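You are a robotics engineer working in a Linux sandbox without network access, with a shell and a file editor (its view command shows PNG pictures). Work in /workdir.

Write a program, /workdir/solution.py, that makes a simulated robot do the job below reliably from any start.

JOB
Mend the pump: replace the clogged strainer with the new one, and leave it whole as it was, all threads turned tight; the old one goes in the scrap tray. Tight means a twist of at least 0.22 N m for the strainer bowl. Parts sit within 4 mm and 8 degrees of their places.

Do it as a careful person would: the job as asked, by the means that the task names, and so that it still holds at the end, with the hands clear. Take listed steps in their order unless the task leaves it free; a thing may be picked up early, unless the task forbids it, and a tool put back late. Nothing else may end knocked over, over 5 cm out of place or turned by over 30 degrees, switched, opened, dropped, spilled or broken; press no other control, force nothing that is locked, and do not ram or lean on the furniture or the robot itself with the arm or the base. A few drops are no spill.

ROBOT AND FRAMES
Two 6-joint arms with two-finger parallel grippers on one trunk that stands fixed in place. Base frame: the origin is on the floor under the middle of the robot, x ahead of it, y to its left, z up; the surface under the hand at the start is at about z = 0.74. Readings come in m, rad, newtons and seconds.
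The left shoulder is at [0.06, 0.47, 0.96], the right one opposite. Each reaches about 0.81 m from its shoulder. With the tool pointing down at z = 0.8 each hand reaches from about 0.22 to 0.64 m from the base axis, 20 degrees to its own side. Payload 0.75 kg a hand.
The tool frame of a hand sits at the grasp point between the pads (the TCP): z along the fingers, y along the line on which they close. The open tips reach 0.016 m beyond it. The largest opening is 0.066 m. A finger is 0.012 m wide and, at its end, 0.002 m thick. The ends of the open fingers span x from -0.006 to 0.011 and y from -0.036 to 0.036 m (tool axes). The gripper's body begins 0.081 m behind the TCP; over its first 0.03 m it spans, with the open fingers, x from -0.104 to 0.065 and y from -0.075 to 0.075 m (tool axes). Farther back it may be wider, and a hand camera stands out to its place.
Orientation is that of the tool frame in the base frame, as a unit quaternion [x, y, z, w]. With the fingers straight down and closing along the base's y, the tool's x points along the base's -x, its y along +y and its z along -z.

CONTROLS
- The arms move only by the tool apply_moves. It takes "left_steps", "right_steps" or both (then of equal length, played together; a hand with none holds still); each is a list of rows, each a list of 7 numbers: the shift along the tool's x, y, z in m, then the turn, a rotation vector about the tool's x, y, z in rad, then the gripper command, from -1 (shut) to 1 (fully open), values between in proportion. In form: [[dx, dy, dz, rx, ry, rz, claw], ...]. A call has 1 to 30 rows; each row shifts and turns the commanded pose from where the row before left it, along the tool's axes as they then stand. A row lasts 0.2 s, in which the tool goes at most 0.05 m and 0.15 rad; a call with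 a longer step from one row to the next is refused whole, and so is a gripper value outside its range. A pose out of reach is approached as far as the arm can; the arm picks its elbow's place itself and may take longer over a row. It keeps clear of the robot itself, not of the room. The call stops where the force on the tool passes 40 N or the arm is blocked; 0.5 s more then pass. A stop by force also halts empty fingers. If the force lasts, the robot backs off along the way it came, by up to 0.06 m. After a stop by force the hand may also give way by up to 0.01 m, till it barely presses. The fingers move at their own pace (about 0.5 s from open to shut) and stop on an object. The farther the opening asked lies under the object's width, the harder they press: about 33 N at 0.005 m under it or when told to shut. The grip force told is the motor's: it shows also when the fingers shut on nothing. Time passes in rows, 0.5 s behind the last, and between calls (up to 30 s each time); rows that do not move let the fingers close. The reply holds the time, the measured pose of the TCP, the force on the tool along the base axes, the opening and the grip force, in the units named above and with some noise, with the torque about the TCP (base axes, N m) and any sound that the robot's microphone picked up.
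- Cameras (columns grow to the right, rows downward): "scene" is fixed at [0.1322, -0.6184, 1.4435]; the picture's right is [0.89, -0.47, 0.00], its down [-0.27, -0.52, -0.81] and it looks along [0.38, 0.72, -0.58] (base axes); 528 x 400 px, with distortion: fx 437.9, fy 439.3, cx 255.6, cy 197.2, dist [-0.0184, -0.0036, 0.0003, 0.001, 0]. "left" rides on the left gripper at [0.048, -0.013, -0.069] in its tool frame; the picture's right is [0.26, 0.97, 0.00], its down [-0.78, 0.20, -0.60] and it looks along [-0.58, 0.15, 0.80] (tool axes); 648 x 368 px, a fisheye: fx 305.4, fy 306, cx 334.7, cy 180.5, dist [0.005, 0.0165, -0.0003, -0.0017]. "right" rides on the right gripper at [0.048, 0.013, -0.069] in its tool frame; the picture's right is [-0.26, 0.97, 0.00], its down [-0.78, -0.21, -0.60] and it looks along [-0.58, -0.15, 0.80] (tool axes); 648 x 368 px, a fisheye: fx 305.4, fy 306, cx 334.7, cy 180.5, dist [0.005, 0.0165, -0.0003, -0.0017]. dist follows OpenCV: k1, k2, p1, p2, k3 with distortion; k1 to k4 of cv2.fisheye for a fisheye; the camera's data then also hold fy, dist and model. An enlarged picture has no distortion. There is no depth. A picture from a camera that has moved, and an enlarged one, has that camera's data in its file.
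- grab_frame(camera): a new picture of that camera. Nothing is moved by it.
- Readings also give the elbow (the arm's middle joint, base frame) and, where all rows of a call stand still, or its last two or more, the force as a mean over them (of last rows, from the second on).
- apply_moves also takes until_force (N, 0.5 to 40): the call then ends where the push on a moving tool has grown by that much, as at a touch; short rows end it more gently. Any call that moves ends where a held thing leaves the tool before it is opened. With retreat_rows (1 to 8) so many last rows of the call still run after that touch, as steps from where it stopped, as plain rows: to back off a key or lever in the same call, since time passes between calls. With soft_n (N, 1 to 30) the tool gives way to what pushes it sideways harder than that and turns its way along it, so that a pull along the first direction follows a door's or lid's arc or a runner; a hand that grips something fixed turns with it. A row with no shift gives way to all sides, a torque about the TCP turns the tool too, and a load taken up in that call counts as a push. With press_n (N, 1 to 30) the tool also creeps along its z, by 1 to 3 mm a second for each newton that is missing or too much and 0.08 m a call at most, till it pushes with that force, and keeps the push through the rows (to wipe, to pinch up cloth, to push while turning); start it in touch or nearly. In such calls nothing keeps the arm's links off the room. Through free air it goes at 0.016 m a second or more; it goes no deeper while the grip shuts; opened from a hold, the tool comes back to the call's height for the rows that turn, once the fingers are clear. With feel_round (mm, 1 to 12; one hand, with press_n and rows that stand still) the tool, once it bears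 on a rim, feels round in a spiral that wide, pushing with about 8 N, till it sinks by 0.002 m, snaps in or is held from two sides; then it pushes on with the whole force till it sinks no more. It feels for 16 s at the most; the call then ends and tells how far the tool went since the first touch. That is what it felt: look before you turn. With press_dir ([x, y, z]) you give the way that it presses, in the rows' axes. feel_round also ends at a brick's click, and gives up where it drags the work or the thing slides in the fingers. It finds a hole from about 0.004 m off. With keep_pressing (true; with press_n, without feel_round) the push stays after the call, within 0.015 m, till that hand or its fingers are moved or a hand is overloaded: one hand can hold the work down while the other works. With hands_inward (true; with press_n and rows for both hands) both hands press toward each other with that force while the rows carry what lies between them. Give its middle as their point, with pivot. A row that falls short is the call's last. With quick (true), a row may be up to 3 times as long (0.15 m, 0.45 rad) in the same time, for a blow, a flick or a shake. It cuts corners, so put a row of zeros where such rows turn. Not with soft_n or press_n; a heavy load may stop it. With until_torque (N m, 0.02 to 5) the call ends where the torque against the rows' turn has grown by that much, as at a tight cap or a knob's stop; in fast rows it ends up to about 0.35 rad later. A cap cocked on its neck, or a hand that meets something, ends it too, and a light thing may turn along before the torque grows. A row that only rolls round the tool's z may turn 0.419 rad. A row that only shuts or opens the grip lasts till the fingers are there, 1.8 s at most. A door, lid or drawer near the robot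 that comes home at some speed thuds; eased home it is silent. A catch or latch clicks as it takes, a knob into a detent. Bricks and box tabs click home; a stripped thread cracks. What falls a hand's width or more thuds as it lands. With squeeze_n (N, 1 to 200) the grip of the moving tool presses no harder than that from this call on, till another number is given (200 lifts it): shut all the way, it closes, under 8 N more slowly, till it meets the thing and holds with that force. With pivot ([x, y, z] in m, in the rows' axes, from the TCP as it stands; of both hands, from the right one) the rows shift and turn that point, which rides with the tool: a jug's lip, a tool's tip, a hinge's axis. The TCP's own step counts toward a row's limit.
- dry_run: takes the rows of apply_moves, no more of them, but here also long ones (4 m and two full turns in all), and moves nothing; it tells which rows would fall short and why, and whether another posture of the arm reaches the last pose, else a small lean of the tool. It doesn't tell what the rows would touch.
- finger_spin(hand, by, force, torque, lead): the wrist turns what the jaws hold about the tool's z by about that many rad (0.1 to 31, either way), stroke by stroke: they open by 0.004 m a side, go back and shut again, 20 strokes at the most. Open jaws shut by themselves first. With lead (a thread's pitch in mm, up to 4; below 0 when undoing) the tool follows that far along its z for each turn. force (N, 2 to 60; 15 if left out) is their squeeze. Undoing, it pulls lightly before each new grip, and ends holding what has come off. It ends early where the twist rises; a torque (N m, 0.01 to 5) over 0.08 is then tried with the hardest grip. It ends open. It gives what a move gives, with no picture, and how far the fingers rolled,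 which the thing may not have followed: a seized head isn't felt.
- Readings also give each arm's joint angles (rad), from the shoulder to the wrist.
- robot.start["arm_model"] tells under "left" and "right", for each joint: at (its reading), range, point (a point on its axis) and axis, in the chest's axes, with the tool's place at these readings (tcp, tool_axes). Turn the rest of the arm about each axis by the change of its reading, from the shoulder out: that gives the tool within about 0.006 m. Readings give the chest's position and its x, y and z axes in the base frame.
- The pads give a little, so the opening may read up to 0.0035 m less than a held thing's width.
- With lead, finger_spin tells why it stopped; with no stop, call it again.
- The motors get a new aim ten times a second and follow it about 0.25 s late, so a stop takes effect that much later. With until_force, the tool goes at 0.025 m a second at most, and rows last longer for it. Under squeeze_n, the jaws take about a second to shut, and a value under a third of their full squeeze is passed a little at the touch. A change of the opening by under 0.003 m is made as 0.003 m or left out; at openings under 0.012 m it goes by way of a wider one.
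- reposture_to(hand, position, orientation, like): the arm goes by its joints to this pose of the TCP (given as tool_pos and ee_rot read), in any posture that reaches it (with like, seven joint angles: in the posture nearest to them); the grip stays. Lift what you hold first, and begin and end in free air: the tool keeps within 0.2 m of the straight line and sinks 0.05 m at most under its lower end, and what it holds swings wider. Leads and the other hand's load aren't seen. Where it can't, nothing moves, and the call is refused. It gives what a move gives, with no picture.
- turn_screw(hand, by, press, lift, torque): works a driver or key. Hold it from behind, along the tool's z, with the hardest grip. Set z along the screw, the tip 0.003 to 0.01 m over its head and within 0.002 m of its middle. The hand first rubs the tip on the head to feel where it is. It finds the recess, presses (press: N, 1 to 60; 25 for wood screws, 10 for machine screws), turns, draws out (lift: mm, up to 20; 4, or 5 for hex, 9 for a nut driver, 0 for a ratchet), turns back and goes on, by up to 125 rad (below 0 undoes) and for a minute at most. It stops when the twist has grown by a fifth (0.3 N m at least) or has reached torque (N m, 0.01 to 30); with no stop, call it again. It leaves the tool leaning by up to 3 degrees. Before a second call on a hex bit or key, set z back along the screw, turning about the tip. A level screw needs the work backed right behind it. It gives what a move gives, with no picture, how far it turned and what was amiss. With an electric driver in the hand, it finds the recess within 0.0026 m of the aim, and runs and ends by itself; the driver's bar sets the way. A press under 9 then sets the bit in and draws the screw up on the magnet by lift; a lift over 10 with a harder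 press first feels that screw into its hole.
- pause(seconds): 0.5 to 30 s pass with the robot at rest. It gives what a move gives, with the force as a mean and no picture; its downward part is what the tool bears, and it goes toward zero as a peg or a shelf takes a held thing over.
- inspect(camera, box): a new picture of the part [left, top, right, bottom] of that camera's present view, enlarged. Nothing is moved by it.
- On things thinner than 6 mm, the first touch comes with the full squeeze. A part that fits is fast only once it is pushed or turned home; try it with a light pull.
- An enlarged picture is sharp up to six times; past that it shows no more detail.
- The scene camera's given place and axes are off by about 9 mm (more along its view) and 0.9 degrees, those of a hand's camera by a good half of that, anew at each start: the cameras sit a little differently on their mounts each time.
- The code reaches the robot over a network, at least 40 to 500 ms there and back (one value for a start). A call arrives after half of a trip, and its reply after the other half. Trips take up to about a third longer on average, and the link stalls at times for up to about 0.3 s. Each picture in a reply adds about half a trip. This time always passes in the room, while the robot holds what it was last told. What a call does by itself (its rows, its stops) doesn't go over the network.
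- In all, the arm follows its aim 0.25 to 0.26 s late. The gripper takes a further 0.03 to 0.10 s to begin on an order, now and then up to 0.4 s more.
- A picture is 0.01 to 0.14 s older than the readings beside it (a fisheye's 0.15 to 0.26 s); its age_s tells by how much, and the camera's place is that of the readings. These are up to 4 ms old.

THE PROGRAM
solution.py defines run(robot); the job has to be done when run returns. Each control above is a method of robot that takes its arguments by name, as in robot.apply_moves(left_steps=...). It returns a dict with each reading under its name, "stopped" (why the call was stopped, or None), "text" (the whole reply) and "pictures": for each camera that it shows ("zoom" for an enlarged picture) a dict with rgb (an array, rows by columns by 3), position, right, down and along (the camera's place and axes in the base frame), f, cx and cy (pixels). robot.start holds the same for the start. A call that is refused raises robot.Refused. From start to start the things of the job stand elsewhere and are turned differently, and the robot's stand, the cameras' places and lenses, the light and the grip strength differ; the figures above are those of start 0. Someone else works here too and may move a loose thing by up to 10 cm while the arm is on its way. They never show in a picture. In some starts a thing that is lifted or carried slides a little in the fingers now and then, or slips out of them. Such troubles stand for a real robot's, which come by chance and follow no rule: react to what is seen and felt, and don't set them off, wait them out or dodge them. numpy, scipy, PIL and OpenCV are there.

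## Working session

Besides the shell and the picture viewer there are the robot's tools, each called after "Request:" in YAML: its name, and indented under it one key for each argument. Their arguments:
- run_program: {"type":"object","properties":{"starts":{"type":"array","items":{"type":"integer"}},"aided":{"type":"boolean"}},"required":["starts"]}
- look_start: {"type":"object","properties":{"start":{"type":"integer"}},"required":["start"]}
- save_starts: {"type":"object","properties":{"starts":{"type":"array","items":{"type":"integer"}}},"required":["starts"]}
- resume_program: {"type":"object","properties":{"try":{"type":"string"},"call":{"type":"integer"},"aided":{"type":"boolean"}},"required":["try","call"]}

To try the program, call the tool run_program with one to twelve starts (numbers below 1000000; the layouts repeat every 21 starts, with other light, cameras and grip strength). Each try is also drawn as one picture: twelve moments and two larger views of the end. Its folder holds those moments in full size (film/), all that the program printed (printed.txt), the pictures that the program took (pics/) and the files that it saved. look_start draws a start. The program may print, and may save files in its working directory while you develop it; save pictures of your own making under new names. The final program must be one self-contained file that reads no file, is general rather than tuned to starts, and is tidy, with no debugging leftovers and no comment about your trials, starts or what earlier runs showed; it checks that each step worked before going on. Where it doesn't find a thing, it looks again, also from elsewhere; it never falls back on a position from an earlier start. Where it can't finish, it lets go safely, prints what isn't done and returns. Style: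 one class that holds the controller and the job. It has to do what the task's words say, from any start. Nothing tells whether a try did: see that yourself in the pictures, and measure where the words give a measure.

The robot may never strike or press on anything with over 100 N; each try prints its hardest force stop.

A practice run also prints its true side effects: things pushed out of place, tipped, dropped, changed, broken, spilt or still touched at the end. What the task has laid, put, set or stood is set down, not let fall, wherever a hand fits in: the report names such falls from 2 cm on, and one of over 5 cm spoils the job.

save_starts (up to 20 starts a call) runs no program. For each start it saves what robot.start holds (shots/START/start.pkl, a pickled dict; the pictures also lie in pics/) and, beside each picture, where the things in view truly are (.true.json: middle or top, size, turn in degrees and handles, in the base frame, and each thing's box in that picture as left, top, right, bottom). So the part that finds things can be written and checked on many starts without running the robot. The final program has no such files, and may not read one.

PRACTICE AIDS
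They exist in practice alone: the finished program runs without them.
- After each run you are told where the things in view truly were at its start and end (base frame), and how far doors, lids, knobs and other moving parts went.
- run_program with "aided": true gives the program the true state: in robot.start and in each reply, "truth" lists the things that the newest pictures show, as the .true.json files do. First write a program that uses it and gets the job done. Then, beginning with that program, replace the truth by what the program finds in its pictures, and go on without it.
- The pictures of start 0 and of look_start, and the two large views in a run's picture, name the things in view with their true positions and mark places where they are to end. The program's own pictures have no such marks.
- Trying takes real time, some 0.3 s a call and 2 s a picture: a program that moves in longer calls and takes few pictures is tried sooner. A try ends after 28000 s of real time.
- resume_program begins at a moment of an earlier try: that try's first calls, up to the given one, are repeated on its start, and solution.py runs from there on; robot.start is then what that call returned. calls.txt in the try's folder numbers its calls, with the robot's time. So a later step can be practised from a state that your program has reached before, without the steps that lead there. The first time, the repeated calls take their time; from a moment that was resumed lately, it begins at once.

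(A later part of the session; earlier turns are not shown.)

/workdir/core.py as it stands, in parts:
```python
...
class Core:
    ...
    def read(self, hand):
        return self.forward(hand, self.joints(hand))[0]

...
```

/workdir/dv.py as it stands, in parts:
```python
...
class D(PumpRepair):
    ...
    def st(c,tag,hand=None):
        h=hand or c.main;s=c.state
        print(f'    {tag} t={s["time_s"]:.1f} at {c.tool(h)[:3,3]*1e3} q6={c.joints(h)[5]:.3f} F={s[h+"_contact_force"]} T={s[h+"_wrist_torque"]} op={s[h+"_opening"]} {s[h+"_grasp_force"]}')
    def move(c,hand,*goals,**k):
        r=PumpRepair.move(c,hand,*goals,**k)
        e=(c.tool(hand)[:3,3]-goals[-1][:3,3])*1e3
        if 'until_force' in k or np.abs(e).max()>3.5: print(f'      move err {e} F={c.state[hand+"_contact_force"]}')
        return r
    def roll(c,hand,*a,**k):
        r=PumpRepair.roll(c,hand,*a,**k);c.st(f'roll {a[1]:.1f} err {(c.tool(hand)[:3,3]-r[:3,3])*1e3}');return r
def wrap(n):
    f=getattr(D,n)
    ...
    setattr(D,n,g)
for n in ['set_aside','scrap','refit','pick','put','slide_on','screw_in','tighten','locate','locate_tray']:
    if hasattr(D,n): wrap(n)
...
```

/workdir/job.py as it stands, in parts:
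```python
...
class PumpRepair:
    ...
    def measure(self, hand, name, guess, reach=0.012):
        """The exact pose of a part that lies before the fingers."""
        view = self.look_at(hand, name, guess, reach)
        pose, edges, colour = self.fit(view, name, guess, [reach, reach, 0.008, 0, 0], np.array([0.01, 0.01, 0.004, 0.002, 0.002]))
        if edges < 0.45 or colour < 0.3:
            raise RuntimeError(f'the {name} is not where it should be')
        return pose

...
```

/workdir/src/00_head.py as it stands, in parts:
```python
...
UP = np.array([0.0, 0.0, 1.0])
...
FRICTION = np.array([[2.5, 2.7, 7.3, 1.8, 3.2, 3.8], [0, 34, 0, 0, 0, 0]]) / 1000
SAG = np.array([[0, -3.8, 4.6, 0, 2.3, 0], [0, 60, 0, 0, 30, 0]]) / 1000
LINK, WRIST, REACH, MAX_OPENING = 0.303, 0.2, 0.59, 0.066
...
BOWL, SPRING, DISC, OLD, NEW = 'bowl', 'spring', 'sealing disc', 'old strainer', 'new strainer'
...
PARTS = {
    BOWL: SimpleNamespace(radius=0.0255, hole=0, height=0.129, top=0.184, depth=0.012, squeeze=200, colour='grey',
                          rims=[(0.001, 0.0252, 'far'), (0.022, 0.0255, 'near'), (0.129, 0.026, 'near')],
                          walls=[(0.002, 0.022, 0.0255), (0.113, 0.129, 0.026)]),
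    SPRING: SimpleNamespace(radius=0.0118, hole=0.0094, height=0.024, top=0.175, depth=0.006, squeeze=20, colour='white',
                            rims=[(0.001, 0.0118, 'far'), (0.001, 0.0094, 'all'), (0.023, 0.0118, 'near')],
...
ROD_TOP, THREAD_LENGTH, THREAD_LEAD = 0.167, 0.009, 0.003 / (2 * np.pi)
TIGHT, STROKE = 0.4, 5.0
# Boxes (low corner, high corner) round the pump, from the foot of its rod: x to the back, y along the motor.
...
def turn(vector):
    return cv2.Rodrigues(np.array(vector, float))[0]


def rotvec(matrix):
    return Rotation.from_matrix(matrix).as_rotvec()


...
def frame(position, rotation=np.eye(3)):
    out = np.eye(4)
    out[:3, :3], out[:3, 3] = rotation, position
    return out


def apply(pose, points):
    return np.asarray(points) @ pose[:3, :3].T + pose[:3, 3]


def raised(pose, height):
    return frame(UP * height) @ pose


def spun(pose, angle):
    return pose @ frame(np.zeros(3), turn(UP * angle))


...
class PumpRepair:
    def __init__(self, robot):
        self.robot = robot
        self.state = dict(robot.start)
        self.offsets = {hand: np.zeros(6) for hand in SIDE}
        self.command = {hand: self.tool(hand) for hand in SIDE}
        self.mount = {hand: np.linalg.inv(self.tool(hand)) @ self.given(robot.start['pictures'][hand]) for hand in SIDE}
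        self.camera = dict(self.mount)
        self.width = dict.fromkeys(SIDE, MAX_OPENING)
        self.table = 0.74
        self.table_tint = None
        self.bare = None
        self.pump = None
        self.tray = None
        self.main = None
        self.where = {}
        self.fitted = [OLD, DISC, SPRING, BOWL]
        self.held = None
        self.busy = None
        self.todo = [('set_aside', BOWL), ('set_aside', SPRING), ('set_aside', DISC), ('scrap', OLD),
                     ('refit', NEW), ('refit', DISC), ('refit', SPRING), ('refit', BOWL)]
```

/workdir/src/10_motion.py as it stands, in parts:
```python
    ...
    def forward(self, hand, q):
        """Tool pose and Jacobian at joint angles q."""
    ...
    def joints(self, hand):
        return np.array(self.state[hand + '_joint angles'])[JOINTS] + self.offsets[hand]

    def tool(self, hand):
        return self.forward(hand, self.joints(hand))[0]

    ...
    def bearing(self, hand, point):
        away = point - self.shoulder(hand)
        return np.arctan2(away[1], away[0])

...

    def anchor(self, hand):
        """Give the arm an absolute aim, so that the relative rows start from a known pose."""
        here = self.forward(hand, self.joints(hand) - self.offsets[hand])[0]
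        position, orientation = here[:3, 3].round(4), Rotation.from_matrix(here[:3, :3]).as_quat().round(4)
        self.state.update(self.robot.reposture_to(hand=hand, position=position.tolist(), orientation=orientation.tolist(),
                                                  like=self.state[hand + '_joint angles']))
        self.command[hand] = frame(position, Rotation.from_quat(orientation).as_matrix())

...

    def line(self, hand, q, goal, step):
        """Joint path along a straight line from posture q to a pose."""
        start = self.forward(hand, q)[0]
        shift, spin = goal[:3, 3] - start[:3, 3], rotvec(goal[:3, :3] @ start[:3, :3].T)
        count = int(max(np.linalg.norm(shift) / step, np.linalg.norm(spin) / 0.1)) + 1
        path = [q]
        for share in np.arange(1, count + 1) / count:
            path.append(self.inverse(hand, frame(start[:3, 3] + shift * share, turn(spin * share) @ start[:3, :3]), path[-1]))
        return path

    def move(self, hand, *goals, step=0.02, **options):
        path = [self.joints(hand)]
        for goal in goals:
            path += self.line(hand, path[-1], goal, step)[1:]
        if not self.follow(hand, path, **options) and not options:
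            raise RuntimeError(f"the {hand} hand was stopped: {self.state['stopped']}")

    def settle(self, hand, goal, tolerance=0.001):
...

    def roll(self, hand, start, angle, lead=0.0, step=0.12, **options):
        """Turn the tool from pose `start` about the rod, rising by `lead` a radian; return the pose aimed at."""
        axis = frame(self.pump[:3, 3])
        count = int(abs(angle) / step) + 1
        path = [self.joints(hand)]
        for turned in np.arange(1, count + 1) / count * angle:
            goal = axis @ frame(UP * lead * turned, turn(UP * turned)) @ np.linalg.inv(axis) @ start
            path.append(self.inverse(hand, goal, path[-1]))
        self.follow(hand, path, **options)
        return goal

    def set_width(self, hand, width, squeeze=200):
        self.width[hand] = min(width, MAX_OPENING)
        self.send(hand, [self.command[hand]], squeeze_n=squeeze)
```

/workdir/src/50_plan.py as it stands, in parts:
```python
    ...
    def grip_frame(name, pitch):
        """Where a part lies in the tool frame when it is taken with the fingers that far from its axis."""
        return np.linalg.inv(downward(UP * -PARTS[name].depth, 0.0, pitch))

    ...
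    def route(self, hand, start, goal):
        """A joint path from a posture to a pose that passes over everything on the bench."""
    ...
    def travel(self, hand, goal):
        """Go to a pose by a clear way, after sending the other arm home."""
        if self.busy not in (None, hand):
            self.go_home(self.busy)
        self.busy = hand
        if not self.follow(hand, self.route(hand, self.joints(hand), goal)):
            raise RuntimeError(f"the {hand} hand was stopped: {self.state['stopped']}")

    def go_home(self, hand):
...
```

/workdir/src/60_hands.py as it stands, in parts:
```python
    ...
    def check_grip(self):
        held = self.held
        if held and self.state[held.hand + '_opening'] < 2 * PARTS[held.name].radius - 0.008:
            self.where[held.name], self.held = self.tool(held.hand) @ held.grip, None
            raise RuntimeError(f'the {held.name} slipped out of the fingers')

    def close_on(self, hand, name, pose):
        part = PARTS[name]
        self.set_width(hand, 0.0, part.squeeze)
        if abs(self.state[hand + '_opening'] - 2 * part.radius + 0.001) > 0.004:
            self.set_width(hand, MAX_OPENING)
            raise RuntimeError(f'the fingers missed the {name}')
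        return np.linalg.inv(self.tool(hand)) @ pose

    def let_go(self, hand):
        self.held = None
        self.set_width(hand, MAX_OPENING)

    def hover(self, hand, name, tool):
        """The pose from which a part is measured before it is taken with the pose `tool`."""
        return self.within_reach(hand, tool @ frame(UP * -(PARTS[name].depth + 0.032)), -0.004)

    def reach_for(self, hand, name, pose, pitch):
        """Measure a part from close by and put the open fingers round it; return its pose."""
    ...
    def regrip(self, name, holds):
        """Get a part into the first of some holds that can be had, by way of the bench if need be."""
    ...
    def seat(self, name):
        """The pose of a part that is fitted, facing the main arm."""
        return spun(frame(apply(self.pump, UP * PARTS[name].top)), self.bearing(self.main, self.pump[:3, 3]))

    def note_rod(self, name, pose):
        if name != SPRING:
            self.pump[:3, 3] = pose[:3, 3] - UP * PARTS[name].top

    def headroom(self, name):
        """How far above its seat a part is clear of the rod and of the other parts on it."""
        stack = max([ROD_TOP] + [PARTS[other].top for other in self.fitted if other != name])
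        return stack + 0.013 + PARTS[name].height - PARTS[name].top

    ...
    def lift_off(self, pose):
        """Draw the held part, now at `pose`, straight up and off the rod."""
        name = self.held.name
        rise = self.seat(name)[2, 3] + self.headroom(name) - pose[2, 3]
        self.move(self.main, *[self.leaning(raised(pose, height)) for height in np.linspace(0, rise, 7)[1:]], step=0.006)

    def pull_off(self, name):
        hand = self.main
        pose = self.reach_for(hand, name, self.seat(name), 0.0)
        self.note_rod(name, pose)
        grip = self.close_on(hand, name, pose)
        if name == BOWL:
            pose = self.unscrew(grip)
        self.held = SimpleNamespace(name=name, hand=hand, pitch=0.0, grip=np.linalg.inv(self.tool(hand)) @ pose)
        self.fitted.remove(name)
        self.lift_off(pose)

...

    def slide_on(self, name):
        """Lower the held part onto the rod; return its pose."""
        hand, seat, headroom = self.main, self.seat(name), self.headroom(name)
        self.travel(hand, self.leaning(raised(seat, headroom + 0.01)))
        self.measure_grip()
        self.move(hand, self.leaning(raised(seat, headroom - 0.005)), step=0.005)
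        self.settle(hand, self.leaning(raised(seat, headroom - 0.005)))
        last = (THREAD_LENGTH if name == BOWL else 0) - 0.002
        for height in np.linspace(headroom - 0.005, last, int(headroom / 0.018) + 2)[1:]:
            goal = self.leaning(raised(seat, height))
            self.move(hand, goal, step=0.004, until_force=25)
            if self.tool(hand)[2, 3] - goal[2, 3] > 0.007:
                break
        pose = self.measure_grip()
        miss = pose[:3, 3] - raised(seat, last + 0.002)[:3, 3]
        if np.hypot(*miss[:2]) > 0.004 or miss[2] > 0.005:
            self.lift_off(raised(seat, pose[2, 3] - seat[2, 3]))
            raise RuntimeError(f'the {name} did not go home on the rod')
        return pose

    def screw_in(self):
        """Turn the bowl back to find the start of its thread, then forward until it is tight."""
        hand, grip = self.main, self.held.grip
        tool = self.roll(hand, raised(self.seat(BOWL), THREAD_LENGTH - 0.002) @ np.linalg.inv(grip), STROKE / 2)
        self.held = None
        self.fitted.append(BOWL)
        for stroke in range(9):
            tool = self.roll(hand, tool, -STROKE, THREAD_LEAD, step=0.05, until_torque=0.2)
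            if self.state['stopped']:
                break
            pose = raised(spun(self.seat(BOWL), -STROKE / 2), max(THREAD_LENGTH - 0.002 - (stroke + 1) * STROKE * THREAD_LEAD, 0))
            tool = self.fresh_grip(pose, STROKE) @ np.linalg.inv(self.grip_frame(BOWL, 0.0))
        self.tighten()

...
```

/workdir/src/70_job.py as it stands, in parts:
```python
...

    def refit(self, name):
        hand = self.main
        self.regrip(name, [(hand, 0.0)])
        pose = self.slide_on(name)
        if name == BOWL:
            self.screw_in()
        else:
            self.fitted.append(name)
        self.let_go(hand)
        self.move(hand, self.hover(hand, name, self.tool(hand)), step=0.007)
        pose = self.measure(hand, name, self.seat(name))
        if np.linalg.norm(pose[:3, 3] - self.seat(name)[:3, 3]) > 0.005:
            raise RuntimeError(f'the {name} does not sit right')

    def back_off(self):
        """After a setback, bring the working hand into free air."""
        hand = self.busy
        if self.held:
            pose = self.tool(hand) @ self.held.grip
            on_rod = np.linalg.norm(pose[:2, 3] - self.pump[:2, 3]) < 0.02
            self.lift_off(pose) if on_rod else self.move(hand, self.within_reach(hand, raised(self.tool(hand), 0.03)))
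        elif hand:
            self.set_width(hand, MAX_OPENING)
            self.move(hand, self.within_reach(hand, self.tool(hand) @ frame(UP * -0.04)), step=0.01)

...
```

```bash
cd /workdir && grep -v "^      turned" runs/025_start1/printed.txt | sed -e "s/, ('paint feed pump.*//" | cut -c1-170 | head -90
```

```text
resume 1073.1 1074.0 screw_in 
    start t=1074.0 at [418.47 200.03 923.79] q6=-0.043 F=[-3.1, 3.5, 1.1] T=[-0.02, -0.13, -0.06] op=0.0509 29.4
    roll -2.5 err [0.15 1.09 3.14] t=1080.9 at [418.28 199.05 921.44] q6=-2.516 F=[-3.2, 2.9, 0.2] T=[0.25, 0.37, 0.07] op=0.0506 29.3
       [('strainer bowl', [0.42, 0.2, 0.868], -173.0, 0)
    roll 5.0 err [ 0.58  1.04 -0.67] t=1093.0 at [418.13 199.81 919.36] q6=2.479 F=[-2.0, 2.2, -3.4] T=[-0.03, -0.18, 0.02] op=0.0655 0.1
    regrip t=1094.8 at [418.29 199.69 919.93] q6=2.479 F=[-7.5, 5.5, -4.6] T=[-0.23, -0.45, 0.07] op=0.0502 30.2
[391] t=1095 stroke 0
    roll -5.0 err [ 1.19  1.42 -0.2 ] t=1107.4 at [418.74 200.19 917.45] q6=-2.511 F=[-8.5, 4.7, -3.4] T=[-0.11, -0.36, 0.08] op=0.0502 29.2
       [('strainer bowl', [0.42, 0.2, 0.865], -100.0, 0)
    roll 5.0 err [ 0.65 -0.13  0.71] t=1119.4 at [418.2  198.64 918.35] q6=2.483 F=[-4.7, 3.2, -2.6] T=[-0.06, -0.17, -0.01] op=0.066 0.0
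    regrip t=1121.1 at [418.13 198.22 918.92] q6=2.485 F=[-6.5, 4.0, 0.6] T=[-0.14, -0.57, 0.09] op=0.0509 29.9
[398] t=1121 stroke 1
    roll -5.0 err [1.84 1.17 0.28] t=1133.7 at [419.39 199.94 915.54] q6=-2.502 F=[-4.9, 5.0, -0.2] T=[0.01, -0.2, 0.09] op=0.0509 30.3
       [('strainer bowl', [0.42, 0.2, 0.863], -25.0, 0)
    roll 5.0 err [ 0.98 -0.37  1.35] t=1145.7 at [418.53 198.4  916.61] q6=2.490 F=[-0.3, -0.6, -1.9] T=[0.09, 0.01, 0.01] op=0.066 0.1
    regrip t=1147.5 at [418.46 198.45 915.71] q6=2.490 F=[-6.3, 3.5, -0.1] T=[-0.14, -0.17, 0.05] op=0.0499 31.0
[405] t=1148 stroke 2
    roll -0.2 err [ 0.38 -0.38  0.55] t=1149.5 at [417.93 198.39 915.71] q6=2.296 F=[-2.1, 1.6, 0.6] T=[0.09, 0.26, 0.09] op=0.0499 30.3
    roll -0.2 err [ 0.07 -0.15  0.65] t=1151.6 at [417.62 198.62 915.71] q6=2.094 F=[-5.7, 3.6, -0.1] T=[-0.1, -0.02, 0.08] op=0.0499 30.0
    roll -0.2 err [ 0.33 -0.33  1.02] t=1153.7 at [417.88 198.44 915.99] q6=1.893 F=[3.2, -2.9, 2.3] T=[0.35, 0.64, -0.04] op=0.0499 30.1
    roll -0.2 err [0.32 0.14 0.83] t=1155.8 at [417.87 198.91 915.71] q6=1.694 F=[4.7, -3.0, 3.8] T=[0.47, 0.71, -0.05] op=0.0499 29.5
    roll -0.2 err [-0.05 -0.05  0.93] t=1157.8 at [417.5  198.72 915.71] q6=1.495 F=[-8.4, 4.4, 0.5] T=[-0.04, -0.16, 0.07] op=0.0499 30.3
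    roll -0.2 err [0.18 0.24 1.02] t=1159.9 at [417.73 199.01 915.71] q6=1.298 F=[-0.4, 0.2, 1.0] T=[0.35, 0.33, 0.09] op=0.0499 29.7
    roll -0.2 err [-0.13  0.47  1.12] t=1162.2 at [417.42 199.24 915.71] q6=1.095 F=[-3.1, 2.3, 0.9] T=[0.25, 0.17, -0.01] op=0.0499 29.8
    roll -0.2 err [-0.48  0.07  0.76] t=1164.2 at [417.07 198.84 915.25] q6=0.898 F=[-1.1, 1.0, 0.1] T=[0.31, 0.17, 0.11] op=0.0499 29.3
    roll -0.2 err [-0.48  0.05  0.86] t=1166.3 at [417.07 198.82 915.25] q6=0.690 F=[-0.9, 1.1, 1.1] T=[0.28, 0.09, -0.06] op=0.0499 29.9
    roll -0.2 err [-0.58  0.58  0.95] t=1168.4 at [416.97 199.35 915.25] q6=0.497 F=[-8.0, 4.9, -0.1] T=[0.03, -0.13, 0.08] op=0.0499 29.5
    roll -0.2 err [-0.04  1.28  1.05] t=1170.4 at [417.51 200.05 915.25] q6=0.296 F=[-5.3, 3.0, 0.0] T=[0.5, -0.18, 0.05] op=0.0499 29.8
    roll -0.2 err [-0.05  1.27  1.14] t=1172.5 at [417.5  200.04 915.25] q6=0.097 F=[-5.7, 3.1, -0.1] T=[0.39, -0.23, 0.08] op=0.0499 29.7
    roll -0.2 err [0.05 1.41 1.24] t=1174.6 at [417.6  200.18 915.25] q6=-0.109 F=[-0.2, -0.9, 1.7] T=[0.54, 0.02, 0.03] op=0.0499 30.0
    roll -0.2 err [-0.12  1.53  0.77] t=1176.7 at [417.43 200.29 914.69] q6=-0.303 F=[0.6, 1.0, 3.0] T=[0.43, 0.04, 0.03] op=0.0499 30.3
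    roll -0.2 err [-0.13  1.52  0.86] t=1178.8 at [417.42 200.29 914.69] q6=-0.502 F=[0.0, 0.3, 0.9] T=[0.42, -0.07, 0.03] op=0.0499 30.3
    roll -0.2 err [0.17 1.28 0.96] t=1180.8 at [417.72 200.05 914.69] q6=-0.706 F=[-0.8, -0.1, 0.9] T=[0.32, -0.01, 0.03] op=0.0499 29.9
    roll -0.2 err [0.74 1.72 1.06] t=1182.9 at [418.3  200.49 914.69] q6=-0.905 F=[-3.2, 3.1, 0.5] T=[-0.17, -0.14, 0.08] op=0.0499 30.1
    roll -0.2 err [0.84 1.88 1.15] t=1185.0 at [418.39 200.65 914.69] q6=-1.095 F=[-1.2, 3.6, 0.1] T=[0.1, 0.51, 0.09] op=0.0499 29.7
    roll -0.2 err [0.72 1.73 1.25] t=1187.1 at [418.27 200.5  914.69] q6=-1.306 F=[-2.8, 3.4, -0.6] T=[0.12, 0.47, 0.03] op=0.0499 29.6
    roll -0.2 err [1.04 2.19 1.34] t=1189.2 at [418.59 200.96 914.69] q6=-1.497 F=[-0.4, 3.0, 0.5] T=[0.29, 0.63, 0.13] op=0.0499 30.0
    roll -0.2 err [1.13 1.66 1.44] t=1191.2 at [418.68 200.43 914.69] q6=-1.709 F=[-1.2, 3.2, -0.1] T=[0.32, 0.08, 0.06] op=0.0499 29.8
    roll -0.2 err [1.67 1.74 1.53] t=1193.3 at [419.22 200.5  914.69] q6=-1.903 F=[4.9, -2.2, 3.3] T=[0.74, 0.47, 0.02] op=0.0499 29.7
    roll -0.2 err [1.44 1.45 1.63] t=1195.4 at [418.99 200.22 914.69] q6=-2.107 F=[-3.8, 3.0, 0.8] T=[0.44, -0.01, 0.05] op=0.0499 30.5
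    roll -0.2 err [1.58 1.82 0.82] t=1197.5 at [419.14 200.59 913.79] q6=-2.308 F=[-1.0, 1.0, -0.7] T=[0.74, 0.21, 0.04] op=0.0499 29.7
    roll -0.2 err [1.68 1.29 0.92] t=1199.5 at [419.23 200.06 913.79] q6=-2.502 F=[-4.8, 2.0, 0.7] T=[0.47, -0.04, 0.03] op=0.0499 30.1
       [('strainer bowl', [0.42, 0.2, 0.86], 48.0, 0)
    roll 5.0 err [ 0.01  0.36 -0.05] t=1211.6 at [417.57 199.13 913.17] q6=2.492 F=[-4.1, 3.0, -2.1] T=[-0.04, -0.13, -0.02] op=0.0658 0.0
    regrip t=1213.3 at [418.05 198.76 913.74] q6=2.492 F=[-5.1, 3.2, 0.0] T=[-0.11, -0.21, 0.05] op=0.0514 30.4
[435] t=1213 stroke 3
    roll -0.2 err [0.95 0.14 1.  ] t=1215.4 at [418.5  198.9  914.13] q6=2.301 F=[-2.4, 0.3, -0.5] T=[0.03, 0.12, 0.05] op=0.0514 29.9
    roll -0.2 err [0.18 0.25 0.2 ] t=1217.5 at [417.73 199.02 913.23] q6=2.097 F=[-3.7, 2.6, 0.3] T=[-0.1, -0.17, 0.12] op=0.0514 30.0
    roll -0.2 err [0.36 0.12 0.86] t=1219.5 at [417.91 198.89 913.8 ] q6=1.902 F=[-7.6, 5.1, 0.0] T=[-0.16, -0.23, 0.13] op=0.0514 29.8
    roll -0.2 err [-0.11  0.47  0.39] t=1221.6 at [417.44 199.24 913.23] q6=1.699 F=[0.5, -0.3, -1.1] T=[0.15, 0.19, 0.02] op=0.0514 30.0
    roll -0.2 err [-0.1   0.47  0.49] t=1223.7 at [417.45 199.23 913.23] q6=1.500 F=[-3.7, 1.3, -0.3] T=[0.15, 0.08, 0.11] op=0.0514 29.6
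    roll -0.2 err [-0.09  0.45  0.58] t=1225.8 at [417.46 199.22 913.23] q6=1.315 F=[0.9, -0.3, 0.2] T=[0.41, 0.48, 0.24] op=0.0514 30.0
       [('strainer bowl', [0.42, 0.2, 0.86], -19.0, 0)
[442] t=1226 tight
    roll -0.0 err [-0.09  0.45  0.58] t=1228.0 at [417.46 199.22 913.23] q6=1.272 F=[1.0, -1.4, 1.8] T=[0.32, 0.23, 0.24] op=0.0514 30.4
       [('strainer bowl', [0.42, 0.2, 0.86], -21.0, 0)
    roll -0.0 err [0.13 0.75 0.58] t=1230.2 at [417.68 199.52 913.23] q6=1.235 F=[2.9, -1.9, 0.3] T=[0.18, 0.2, 0.24] op=0.0514 30.2
       [('strainer bowl', [0.42, 0.2, 0.86], -23.0, 0)
    roll -0.0 err [0.13 0.75 0.58] t=1232.4 at [417.68 199.52 913.23] q6=1.198 F=[2.5, -3.0, 1.9] T=[0.38, 0.37, 0.33] op=0.0514 29.9
       [('strainer bowl', [0.42, 0.2, 0.86], -25.0, 0)
    roll -0.0 err [0.13 0.75 0.58] t=1234.6 at [417.69 199.51 913.23] q6=1.160 F=[-5.2, 2.3, 0.2] T=[0.2, -0.06, 0.38] op=0.0514 30.0
       [('strainer bowl', [0.42, 0.2, 0.86], -28.0, 0)
    roll -0.0 err [-0.06 -0.05  0.82] t=1236.9 at [417.49 198.72 913.47] q6=1.118 F=[-5.6, 2.9, -0.1] T=[-0.19, -0.28, 0.41] op=0.0514 30.2
       [('strainer bowl', [0.42, 0.2, 0.86], -30.0, 0)
    roll -0.0 err [-0.54  0.31  0.25] t=1239.1 at [417.01 199.08 912.91] q6=1.080 F=[-6.0, 3.1, 0.2] T=[-0.11, -0.3, 0.38] op=0.0514 30.3
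       [('strainer bowl', [0.42, 0.2, 0.86], -32.0, 0)
    roll -0.0 err [-0.    1.02  0.25] t=1241.3 at [417.55 199.79 912.91] q6=1.041 F=[1.2, -0.8, 0.0] T=[0.2, 0.2, 0.46] op=0.0511 29.6
       [('strainer bowl', [0.42, 0.2, 0.86], -34.0, 0)
    roll -0.0 err [-0.    1.02  0.25] t=1243.5 at [417.55 199.79 912.91] q6=1.025 F=[-1.2, 0.2, -0.1] T=[0.27, 0.22, 0.77] op=0.0511 30.4
       [('strainer bowl', [0.42, 0.2, 0.86], -35.0, 0)
    roll -0.0 err [-0.27  0.98  0.26] t=1245.7 at [417.28 199.75 912.91] q6=0.959 F=[2.8, -1.9, 2.8] T=[0.11, 0.33, 0.37] op=0.0506 28.4
       [('strainer bowl', [0.42, 0.2, 0.86], -35.0, 0)
    roll -0.0 err [-1.36  0.2   0.26] t=1247.9 at [416.19 198.97 912.92] q6=0.926 F=[-5.5, 2.7, 0.7] T=[-0.13, -0.14, 0.5] op=0.0504 27.2
       [('strainer bowl', [0.42, 0.2, 0.86], -35.0, 0)
    roll -0.0 err [-1.45  0.27  0.6 ] t=1250.1 at [416.11 199.04 913.25] q6=0.882 F=[-2.5, 1.5, 1.0] T=[-0.02, -0.03, 0.38] op=0.0499 26.3
       [('strainer bowl', [0.42, 0.2, 0.86], -35.0, 0)
    roll -0.0 err [-1.11  0.72  0.59] t=1252.4 at [416.44 199.49 913.24] q6=0.835 F=[-10.9, 7.2, -1.3] T=[-0.2, -0.29, 0.37] op=0.0499 25.7
       [('strainer bowl', [0.42, 0.2, 0.86], -35.0, 0)
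```

```bash
cd /workdir && python3 - <<'E'
import re
def sub(f,a,b,n=1):
    s=open(f).read(); assert s.count(a)>=1,(f,a); open(f,'w').write(s.replace(a,b) if n==0 else s.replace(a,b,n))
def cut(f,a,b,new):
    s=open(f).read(); i=s.index(a); j=s.index(b,i) if b else len(s); open(f,'w').write(s[:i]+new+s[j:])
M='src/10_motion.py'
cut(M,'    def anchor(self','    def line(self','''    def aim(self, hand, q, way=0):
        """The pose to command for a posture: it leads each joint by its sag and, along its way, by its friction."""
        lever = -self.forward(hand, q)[1][2]
        lead = way * (FRICTION[0] + FRICTION[1] * lever) - (SAG[0] + SAG[1] * lever)
        return self.forward(hand, q + lead - self.offsets[hand])[0]

    def anchor(self, hand):
        """Give the arm an absolute aim where it stands, so that the relative rows start from a known pose."""
        here = self.aim(hand, self.joints(hand))
        position, orientation = here[:3, 3].round(4), Rotation.from_matrix(here[:3, :3]).as_quat().round(4)
        try:
            self.state.update(self.robot.reposture_to(hand=hand, position=position.tolist(), orientation=orientation.tolist(),
                                                      like=self.state[hand + '_joint angles']))
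            self.command[hand] = frame(position, Rotation.from_quat(orientation).as_matrix())
            self.adrift.discard(hand)
        except self.robot.Refused:
            self.adrift.add(hand)

    def send(self, hand, commands, **options):
        """Command a series of poses; return why the robot stopped short, or None."""
        rows, claw = [], 2 * self.width[hand] / MAX_OPENING - 1
        for command in commands:
            step = np.linalg.inv(self.command[hand]) @ command
            row = np.r_[step[:3, 3], rotvec(step[:3, :3]), claw].round(4)
            rows.append(row.tolist())
            self.command[hand] = self.command[hand] @ frame(row[:3], turn(row[3:6]))
        self.state.update(self.robot.apply_moves(**{hand + '_steps': rows}, **options))
        stopped = self.state['stopped']
        if stopped:
            self.command[hand] = self.forward(hand, self.joints(hand) - self.offsets[hand])[0]
        if stopped or hand in self.adrift:
            self.anchor(hand)
        self.check_grip()
        return stopped

    def follow(self, hand, path, **options):
        """Play a joint path; a stop is a setback unless the options ask for one."""
        steps = np.diff(path, axis=0)
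        ways = np.sign(steps) * (np.abs(steps) > 0.001 / len(steps))
        commands = [self.aim(hand, q, way) for q, way in [*zip(path[1:], ways), *[(path[-1], ways[-1])] * 2, (path[-1], 0)]]
        for i in range(0, len(commands), 30):
            stopped = self.send(hand, commands[i:i + 30], **options)
            if stopped and options:
                return
            if stopped:
                raise RuntimeError(f'the {hand} hand was stopped: {stopped}')

''')
sub(M,'''        if not self.follow(hand, path, **options) and not options:
            raise RuntimeError(f"the {hand} hand was stopped: {self.state['stopped']}")
''','''        self.follow(hand, path, **options)
''')
cut(M,'    def roll(self','    def set_width(self','')
sub('src/50_plan.py','''        if not self.follow(hand, self.route(hand, self.joints(hand), goal)):
            raise RuntimeError(f"the {hand} hand was stopped: {self.state['stopped']}")
''','''        self.follow(hand, self.route(hand, self.joints(hand), goal))
''')
H='src/00_head.py'
sub(H,"TIGHT, STROKE = 0.4, 5.0","# Twists as read, which hold up to 0.1 N m of the wrist's own friction, and the wrist's range for a stroke.\nSNUG, ENOUGH, TIGHT, STROKE = 0.17, 0.32, 0.42, 5.0")
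sub(H,"        self.busy = None\n","        self.busy = None\n        self.adrift = set()\n        self.rise = 0.0\n        self.wound = 0.0\n")
sub(H,"('refit', SPRING), ('refit', BOWL)]","('refit', SPRING), ('refit', BOWL), ('tighten', BOWL)]")
F='src/60_hands.py'
cut(F,'    def pull_off(self','    def slide_on(self','''    def grip_fitted(self, name):
        """Close the main hand on the topmost part on the rod; return how that lies in the fingers."""
        pose = self.reach_for(self.main, name, self.seat(name), 0.0)
        self.note_rod(name, pose)
        self.wound = 0.0
        return self.close_on(self.main, name, pose)

    def pull_off(self, name):
        grip = self.grip_fitted(name)
        if name == BOWL:
            grip = self.unscrew()
        self.held = SimpleNamespace(name=name, hand=self.main, pitch=0.0, grip=grip)
        self.fitted.remove(name)
        self.lift_off(self.tool(self.main) @ grip)

    def on_cap(self, angle, lift=0.0):
        """The tool pose that holds the bowl on its thread, with the wrist wound by an angle."""
        grip = self.held.grip if self.held else self.grip_frame(BOWL, 0.0)
        return spun(raised(self.seat(BOWL), lift), angle) @ np.linalg.inv(grip)

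    def turn_bowl(self, angle, lift):
        """Turn the gripped bowl, after a fresh grip where the wrist is at its end; return the twist against the turn."""
        hand = self.main
        if abs(self.wound + angle) > STROKE / 2 + 0.001:
            self.let_go(hand)
            winding = np.linspace(self.wound, -np.sign(angle) * STROKE / 2, 4)
            self.move(hand, *map(self.on_cap, winding))
            self.close_on(hand, BOWL, self.seat(BOWL))
            self.wound = winding[-1]
        self.wound += angle
        self.rise = np.clip(self.rise + angle * THREAD_LEAD, 0, THREAD_LENGTH)
        self.move(hand, self.on_cap(self.wound, lift))
        if self.state[hand + '_opening'] < 2 * PARTS[BOWL].radius - 0.004:
            raise RuntimeError('the fingers are working off the bowl')
        return -np.sign(angle) * self.state[hand + '_wrist_torque'][2]

    def unscrew(self):
        """Turn the gripped bowl out under a light pull until it follows the hand; return how it lies in the fingers."""
        hand = self.main
        for count in range(60):
            twist = self.turn_bowl(STROKE / 8, 0.002 * (self.rise > THREAD_LENGTH - 0.002))
            if self.rise >= THREAD_LENGTH or (count > 3 and twist > ENOUGH):
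                self.move(hand, self.on_cap(self.wound, 0.009), step=0.002)
                if self.tool(hand)[2, 3] > self.on_cap(self.wound, 0.006)[2, 3]:
                    self.rise = THREAD_LENGTH
                    return self.grip_frame(BOWL, 0.0)
                self.move(hand, self.on_cap(self.wound))
                self.rise -= STROKE / 4 * THREAD_LEAD
        raise RuntimeError('the bowl does not come free')

    def screw_down(self):
        """Turn the gripped bowl in, ever more gently, until it is tight or the fingers slide; return the highest twist."""
        twist = peak = turned = snug = 0.0
        while peak < TIGHT and snug < 0.7 and turned < 1.6 * THREAD_LENGTH / THREAD_LEAD:
            step = 0.03 if twist > SNUG else 0.2 if self.rise < 0.001 else STROKE / 8
            snug = snug + step if twist > SNUG else 0.0
            twist = self.turn_bowl(-step, -0.001)
            peak, turned = max(peak, twist), turned + step
        return peak

''')
cut(F,'    def screw_in(self',None,'')
sub(F,"        last = (THREAD_LENGTH if name == BOWL else 0) - 0.002\n        for height in np.linspace(headroom - 0.005, last,","        for height in np.linspace(headroom - 0.005, -0.002,")
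sub(F,"raised(seat, last + 0.002)[:3, 3]","seat[:3, 3]")
sub(F,'''        """The pose of a part that is fitted, facing the main arm."""
        return spun(frame(apply(self.pump, UP * PARTS[name].top)), self.bearing(self.main, self.pump[:3, 3]))
''','''        """The pose of a part on the rod, facing the main arm; the bowl stands as high as it has been turned out."""
        top = apply(self.pump, UP * (PARTS[name].top + self.rise * (name == BOWL)))
        return spun(frame(top), self.bearing(self.main, top))
''')
sub(F,'''        if name != SPRING:
            self.pump[:3, 3] = pose[:3, 3] - UP * PARTS[name].top
''','''        """Place the pump by a part that was measured on its rod."""
        if name != SPRING:
            self.pump[:3, 3] += (pose - self.seat(name))[:3, 3] * [1, 1, name != BOWL or self.rise == 0]
''')
sub(F,"return stack + 0.013 + PARTS[name].height - PARTS[name].top","return self.pump[2, 3] + stack + 0.013 + PARTS[name].height - self.seat(name)[2, 3]")
J='src/70_job.py'
cut(J,'    def refit(self','    def back_off(self','''    def check_seat(self, name):
        """Let go of a part on the rod and see from above how far it stands over its seat."""
        hand = self.main
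        self.let_go(hand)
        self.move(hand, self.hover(hand, name, self.tool(hand)), step=0.007)
        miss = (self.measure(hand, name, self.seat(name)) - self.seat(name))[:3, 3]
        if np.hypot(*miss[:2]) > 0.005:
            raise RuntimeError(f'the {name} does not sit right')
        return miss[2]

    def refit(self, name):
        if name in self.fitted:
            self.pull_off(name)
        self.regrip(name, [(self.main, 0.0)])
        self.slide_on(name)
        self.fitted.append(name)
        if name == BOWL:
            self.wound = 0.0
            for _ in range(3):
                self.turn_bowl(-STROKE / 8, -0.002)
        if abs(self.check_seat(name)) > 0.005:
            raise RuntimeError(f'the {name} does not sit right')

    def tighten(self, name):
        self.grip_fitted(name)
        twist = self.screw_down()
        height = self.rise + self.check_seat(name)
        print(f'The bowl was turned with {twist:.2f} N m and stands {height * 1000:.1f} mm over its seat.')
        if height > 0.004:
            self.rise = min(height, THREAD_LENGTH)
            self.todo = [('refit', name)] + self.todo
            raise RuntimeError('the bowl has not run down its thread')
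        if twist < ENOUGH:
            raise RuntimeError('the bowl is not tight')

''')
sub('dv.py','''    def roll(c,hand,*a,**k):
        r=PumpRepair.roll(c,hand,*a,**k);c.st(f'roll {a[1]:.1f} err {(c.tool(hand)[:3,3]-r[:3,3])*1e3}');return r
''','''    def turn_bowl(c,angle,lift):
        r=PumpRepair.turn_bowl(c,angle,lift);c.tw=getattr(c,'tw',[])+[f'{r:.2f}/{(c.tool(c.main)-c.on_cap(c.wound))[2,3]*1e3:.0f}'];return r
    def flush(c):
        print('    tw',' '.join(getattr(c,'tw',[])));c.tw=[]
    def unscrew(c):
        try: return PumpRepair.unscrew(c)
        finally: c.flush()
    def screw_down(c):
        try: return PumpRepair.screw_down(c)
        finally: c.flush()
''')
sub('dv.py',"'screw_in',","")
E
python3 build.py && cat > solution.py <<'E'
import sys
sys.path.insert(0,'/workdir')
from dv import *
def run(robot):
    c=D(robot)
    try: c.run()
    except Exception: traceback.print_exc(file=sys.stdout)
    print('END',c.todo)
E
cp solution.py dev_all.py; python3 -c "import job"
```

```text
(no output)
```

Request:
run_program:
  starts: [0]
  aided: true

```text
start 0: the program ran to its end; ended at 1015 s after 453 calls; force stops 0; side effects: fp bowl is still touched; picture: runs/026_start0/film.png
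truly, at the start (base frame, m): new strainer middle [0.527, -0.08, 0.783], turned -52.0 degrees; sealing disc middle [0.47, 0.15, 0.885], turned -90.0 degrees; strainer bowl middle [0.47, 0.15, 0.86], turned -90.0 degrees; clogged strainer middle [0.47, 0.15, 0.844], turned -90.0 degrees; scrap top [0.48, -0.222, 0.744], turned -99.0 degrees; scrap tray middle [0.48, -0.222, 0.755], turned -99.0 degrees; paint feed pump middle [0.547, 0.265, 0.835], turned -90.0 degrees
truly, at the end (base frame, m): new strainer middle [0.471, 0.15, 0.844], turned -20.0 degrees; sealing disc middle [0.47, 0.15, 0.885], turned 47.0 degrees; spring middle [0.47, 0.152, 0.903], turned -83.0 degrees; strainer bowl middle [0.469, 0.151, 0.99], turned -39.0 degrees; clogged strainer middle [0.485, -0.209, 0.779], turned -141.0 degrees; scrap top [0.48, -0.222, 0.744], turned -99.0 degrees; paint feed pump middle [0.547, 0.265, 0.835], turned -90.0 degrees; pump leaflet middle [0.726, -0.125, 0.873], turned -92.0 degrees
uch as was asked; the commanded pose now lies on the row's line, as far along as the tool got stopped in row 3 (left hand): the force on the tool changed by as much as was asked; the commanded pose now lies on the row's line, as far along as the tool got
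      move err [ 0.4  -1.82 -0.15] F=[-5.0, 3.1, -5.6]
  !! call 439 t=996.5 apply_moves stopped=stopped in row 3 (left hand): the force on the tool changed by as much as was asked; the commanded pose now lies on the row's line, as far along as the tool got stopped in row 3 (left hand): the force on the tool changed by as much as was asked; the commanded pose now lies on the row's line, as far along as the tool got
      move err [ 0.04 -1.54 12.62] F=[10.8, -8.5, 4.4]
    fit#39 bowl q=1.00 c=0.97 d=[ 0.13 -0.19 -0.01] [ 0.06 -0.14] at [475.3  147.98 997.68] tilt [ 0.41 -0.34] true[ 4.3  -1.02  2.68] tilt 1
      move err [ 1.05 -1.69 -4.28] F=[16.9, -10.9, 7.0]
Trying again: the bowl did not go home on the rod.
      move err [ 1.37 -1.31 -4.14] F=[8.3, -5.3, 1.7]
[444] t=1005 refit bowl
[444] t=1005 slide_on bowl
    fit#40 bowl q=0.98 c=0.97 d=[-0.11  0.12  0.03] [-0.04  0.09] at [ 471.72  152.29 1058.33] tilt [-1.76  1.77] true[1.72 2.29 3.33] tilt 2
  !! call 449 t=1010.9 apply_moves stopped=stopped in row 5 (left hand): the force on the tool changed by as much as was asked; the commanded pose now lies on the row's line, as far along as the tool got stopped in row 5 (left hand): the force on the tool changed by as much as was asked; the commanded pose now lies on the row's line, as far along as the tool got
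      move err [-0.65  0.73  7.6 ] F=[10.7, -8.4, 6.3]
    fit#41 bowl q=0.93 c=0.97 d=[-0.01 -0.01 -0.02] [-0.   -0.04] at [ 473.78  150.11 1044.06] tilt [-0.6   0.42] true[3.78 0.11 4.06] tilt 0
Traceback (most recent call last):
  File "solution.py", line 6, in run
    try: c.run()
         ~~~~~^^
  File "/workdir/job.py", line 1092, in run
    self.work()
    ~~~~~~~~~^^
  File "/workdir/job.py", line 1080, in work
    getattr(self, step)(name)
    ~~~~~~~~~~~~~~~~~~~^^^^^^
  File "/workdir/dv.py", line 83, in g
    return f(c,*a,**k)
  File "/workdir/job.py", line 1043, in refit
    self.slide_on(name)
    ~~~~~~~~~~~~~^^^^^^
  File "/workdir/dv.py", line 83, in g
    return f(c,*a,**k)
  File "/workdir/job.py", line 988, in slide_on
    raise RuntimeError(f'the {name} did not go home on the rod')
RuntimeError: the bowl did not go home on the rod
END [('refit', 'bowl'), ('tighten', 'bowl')]
```

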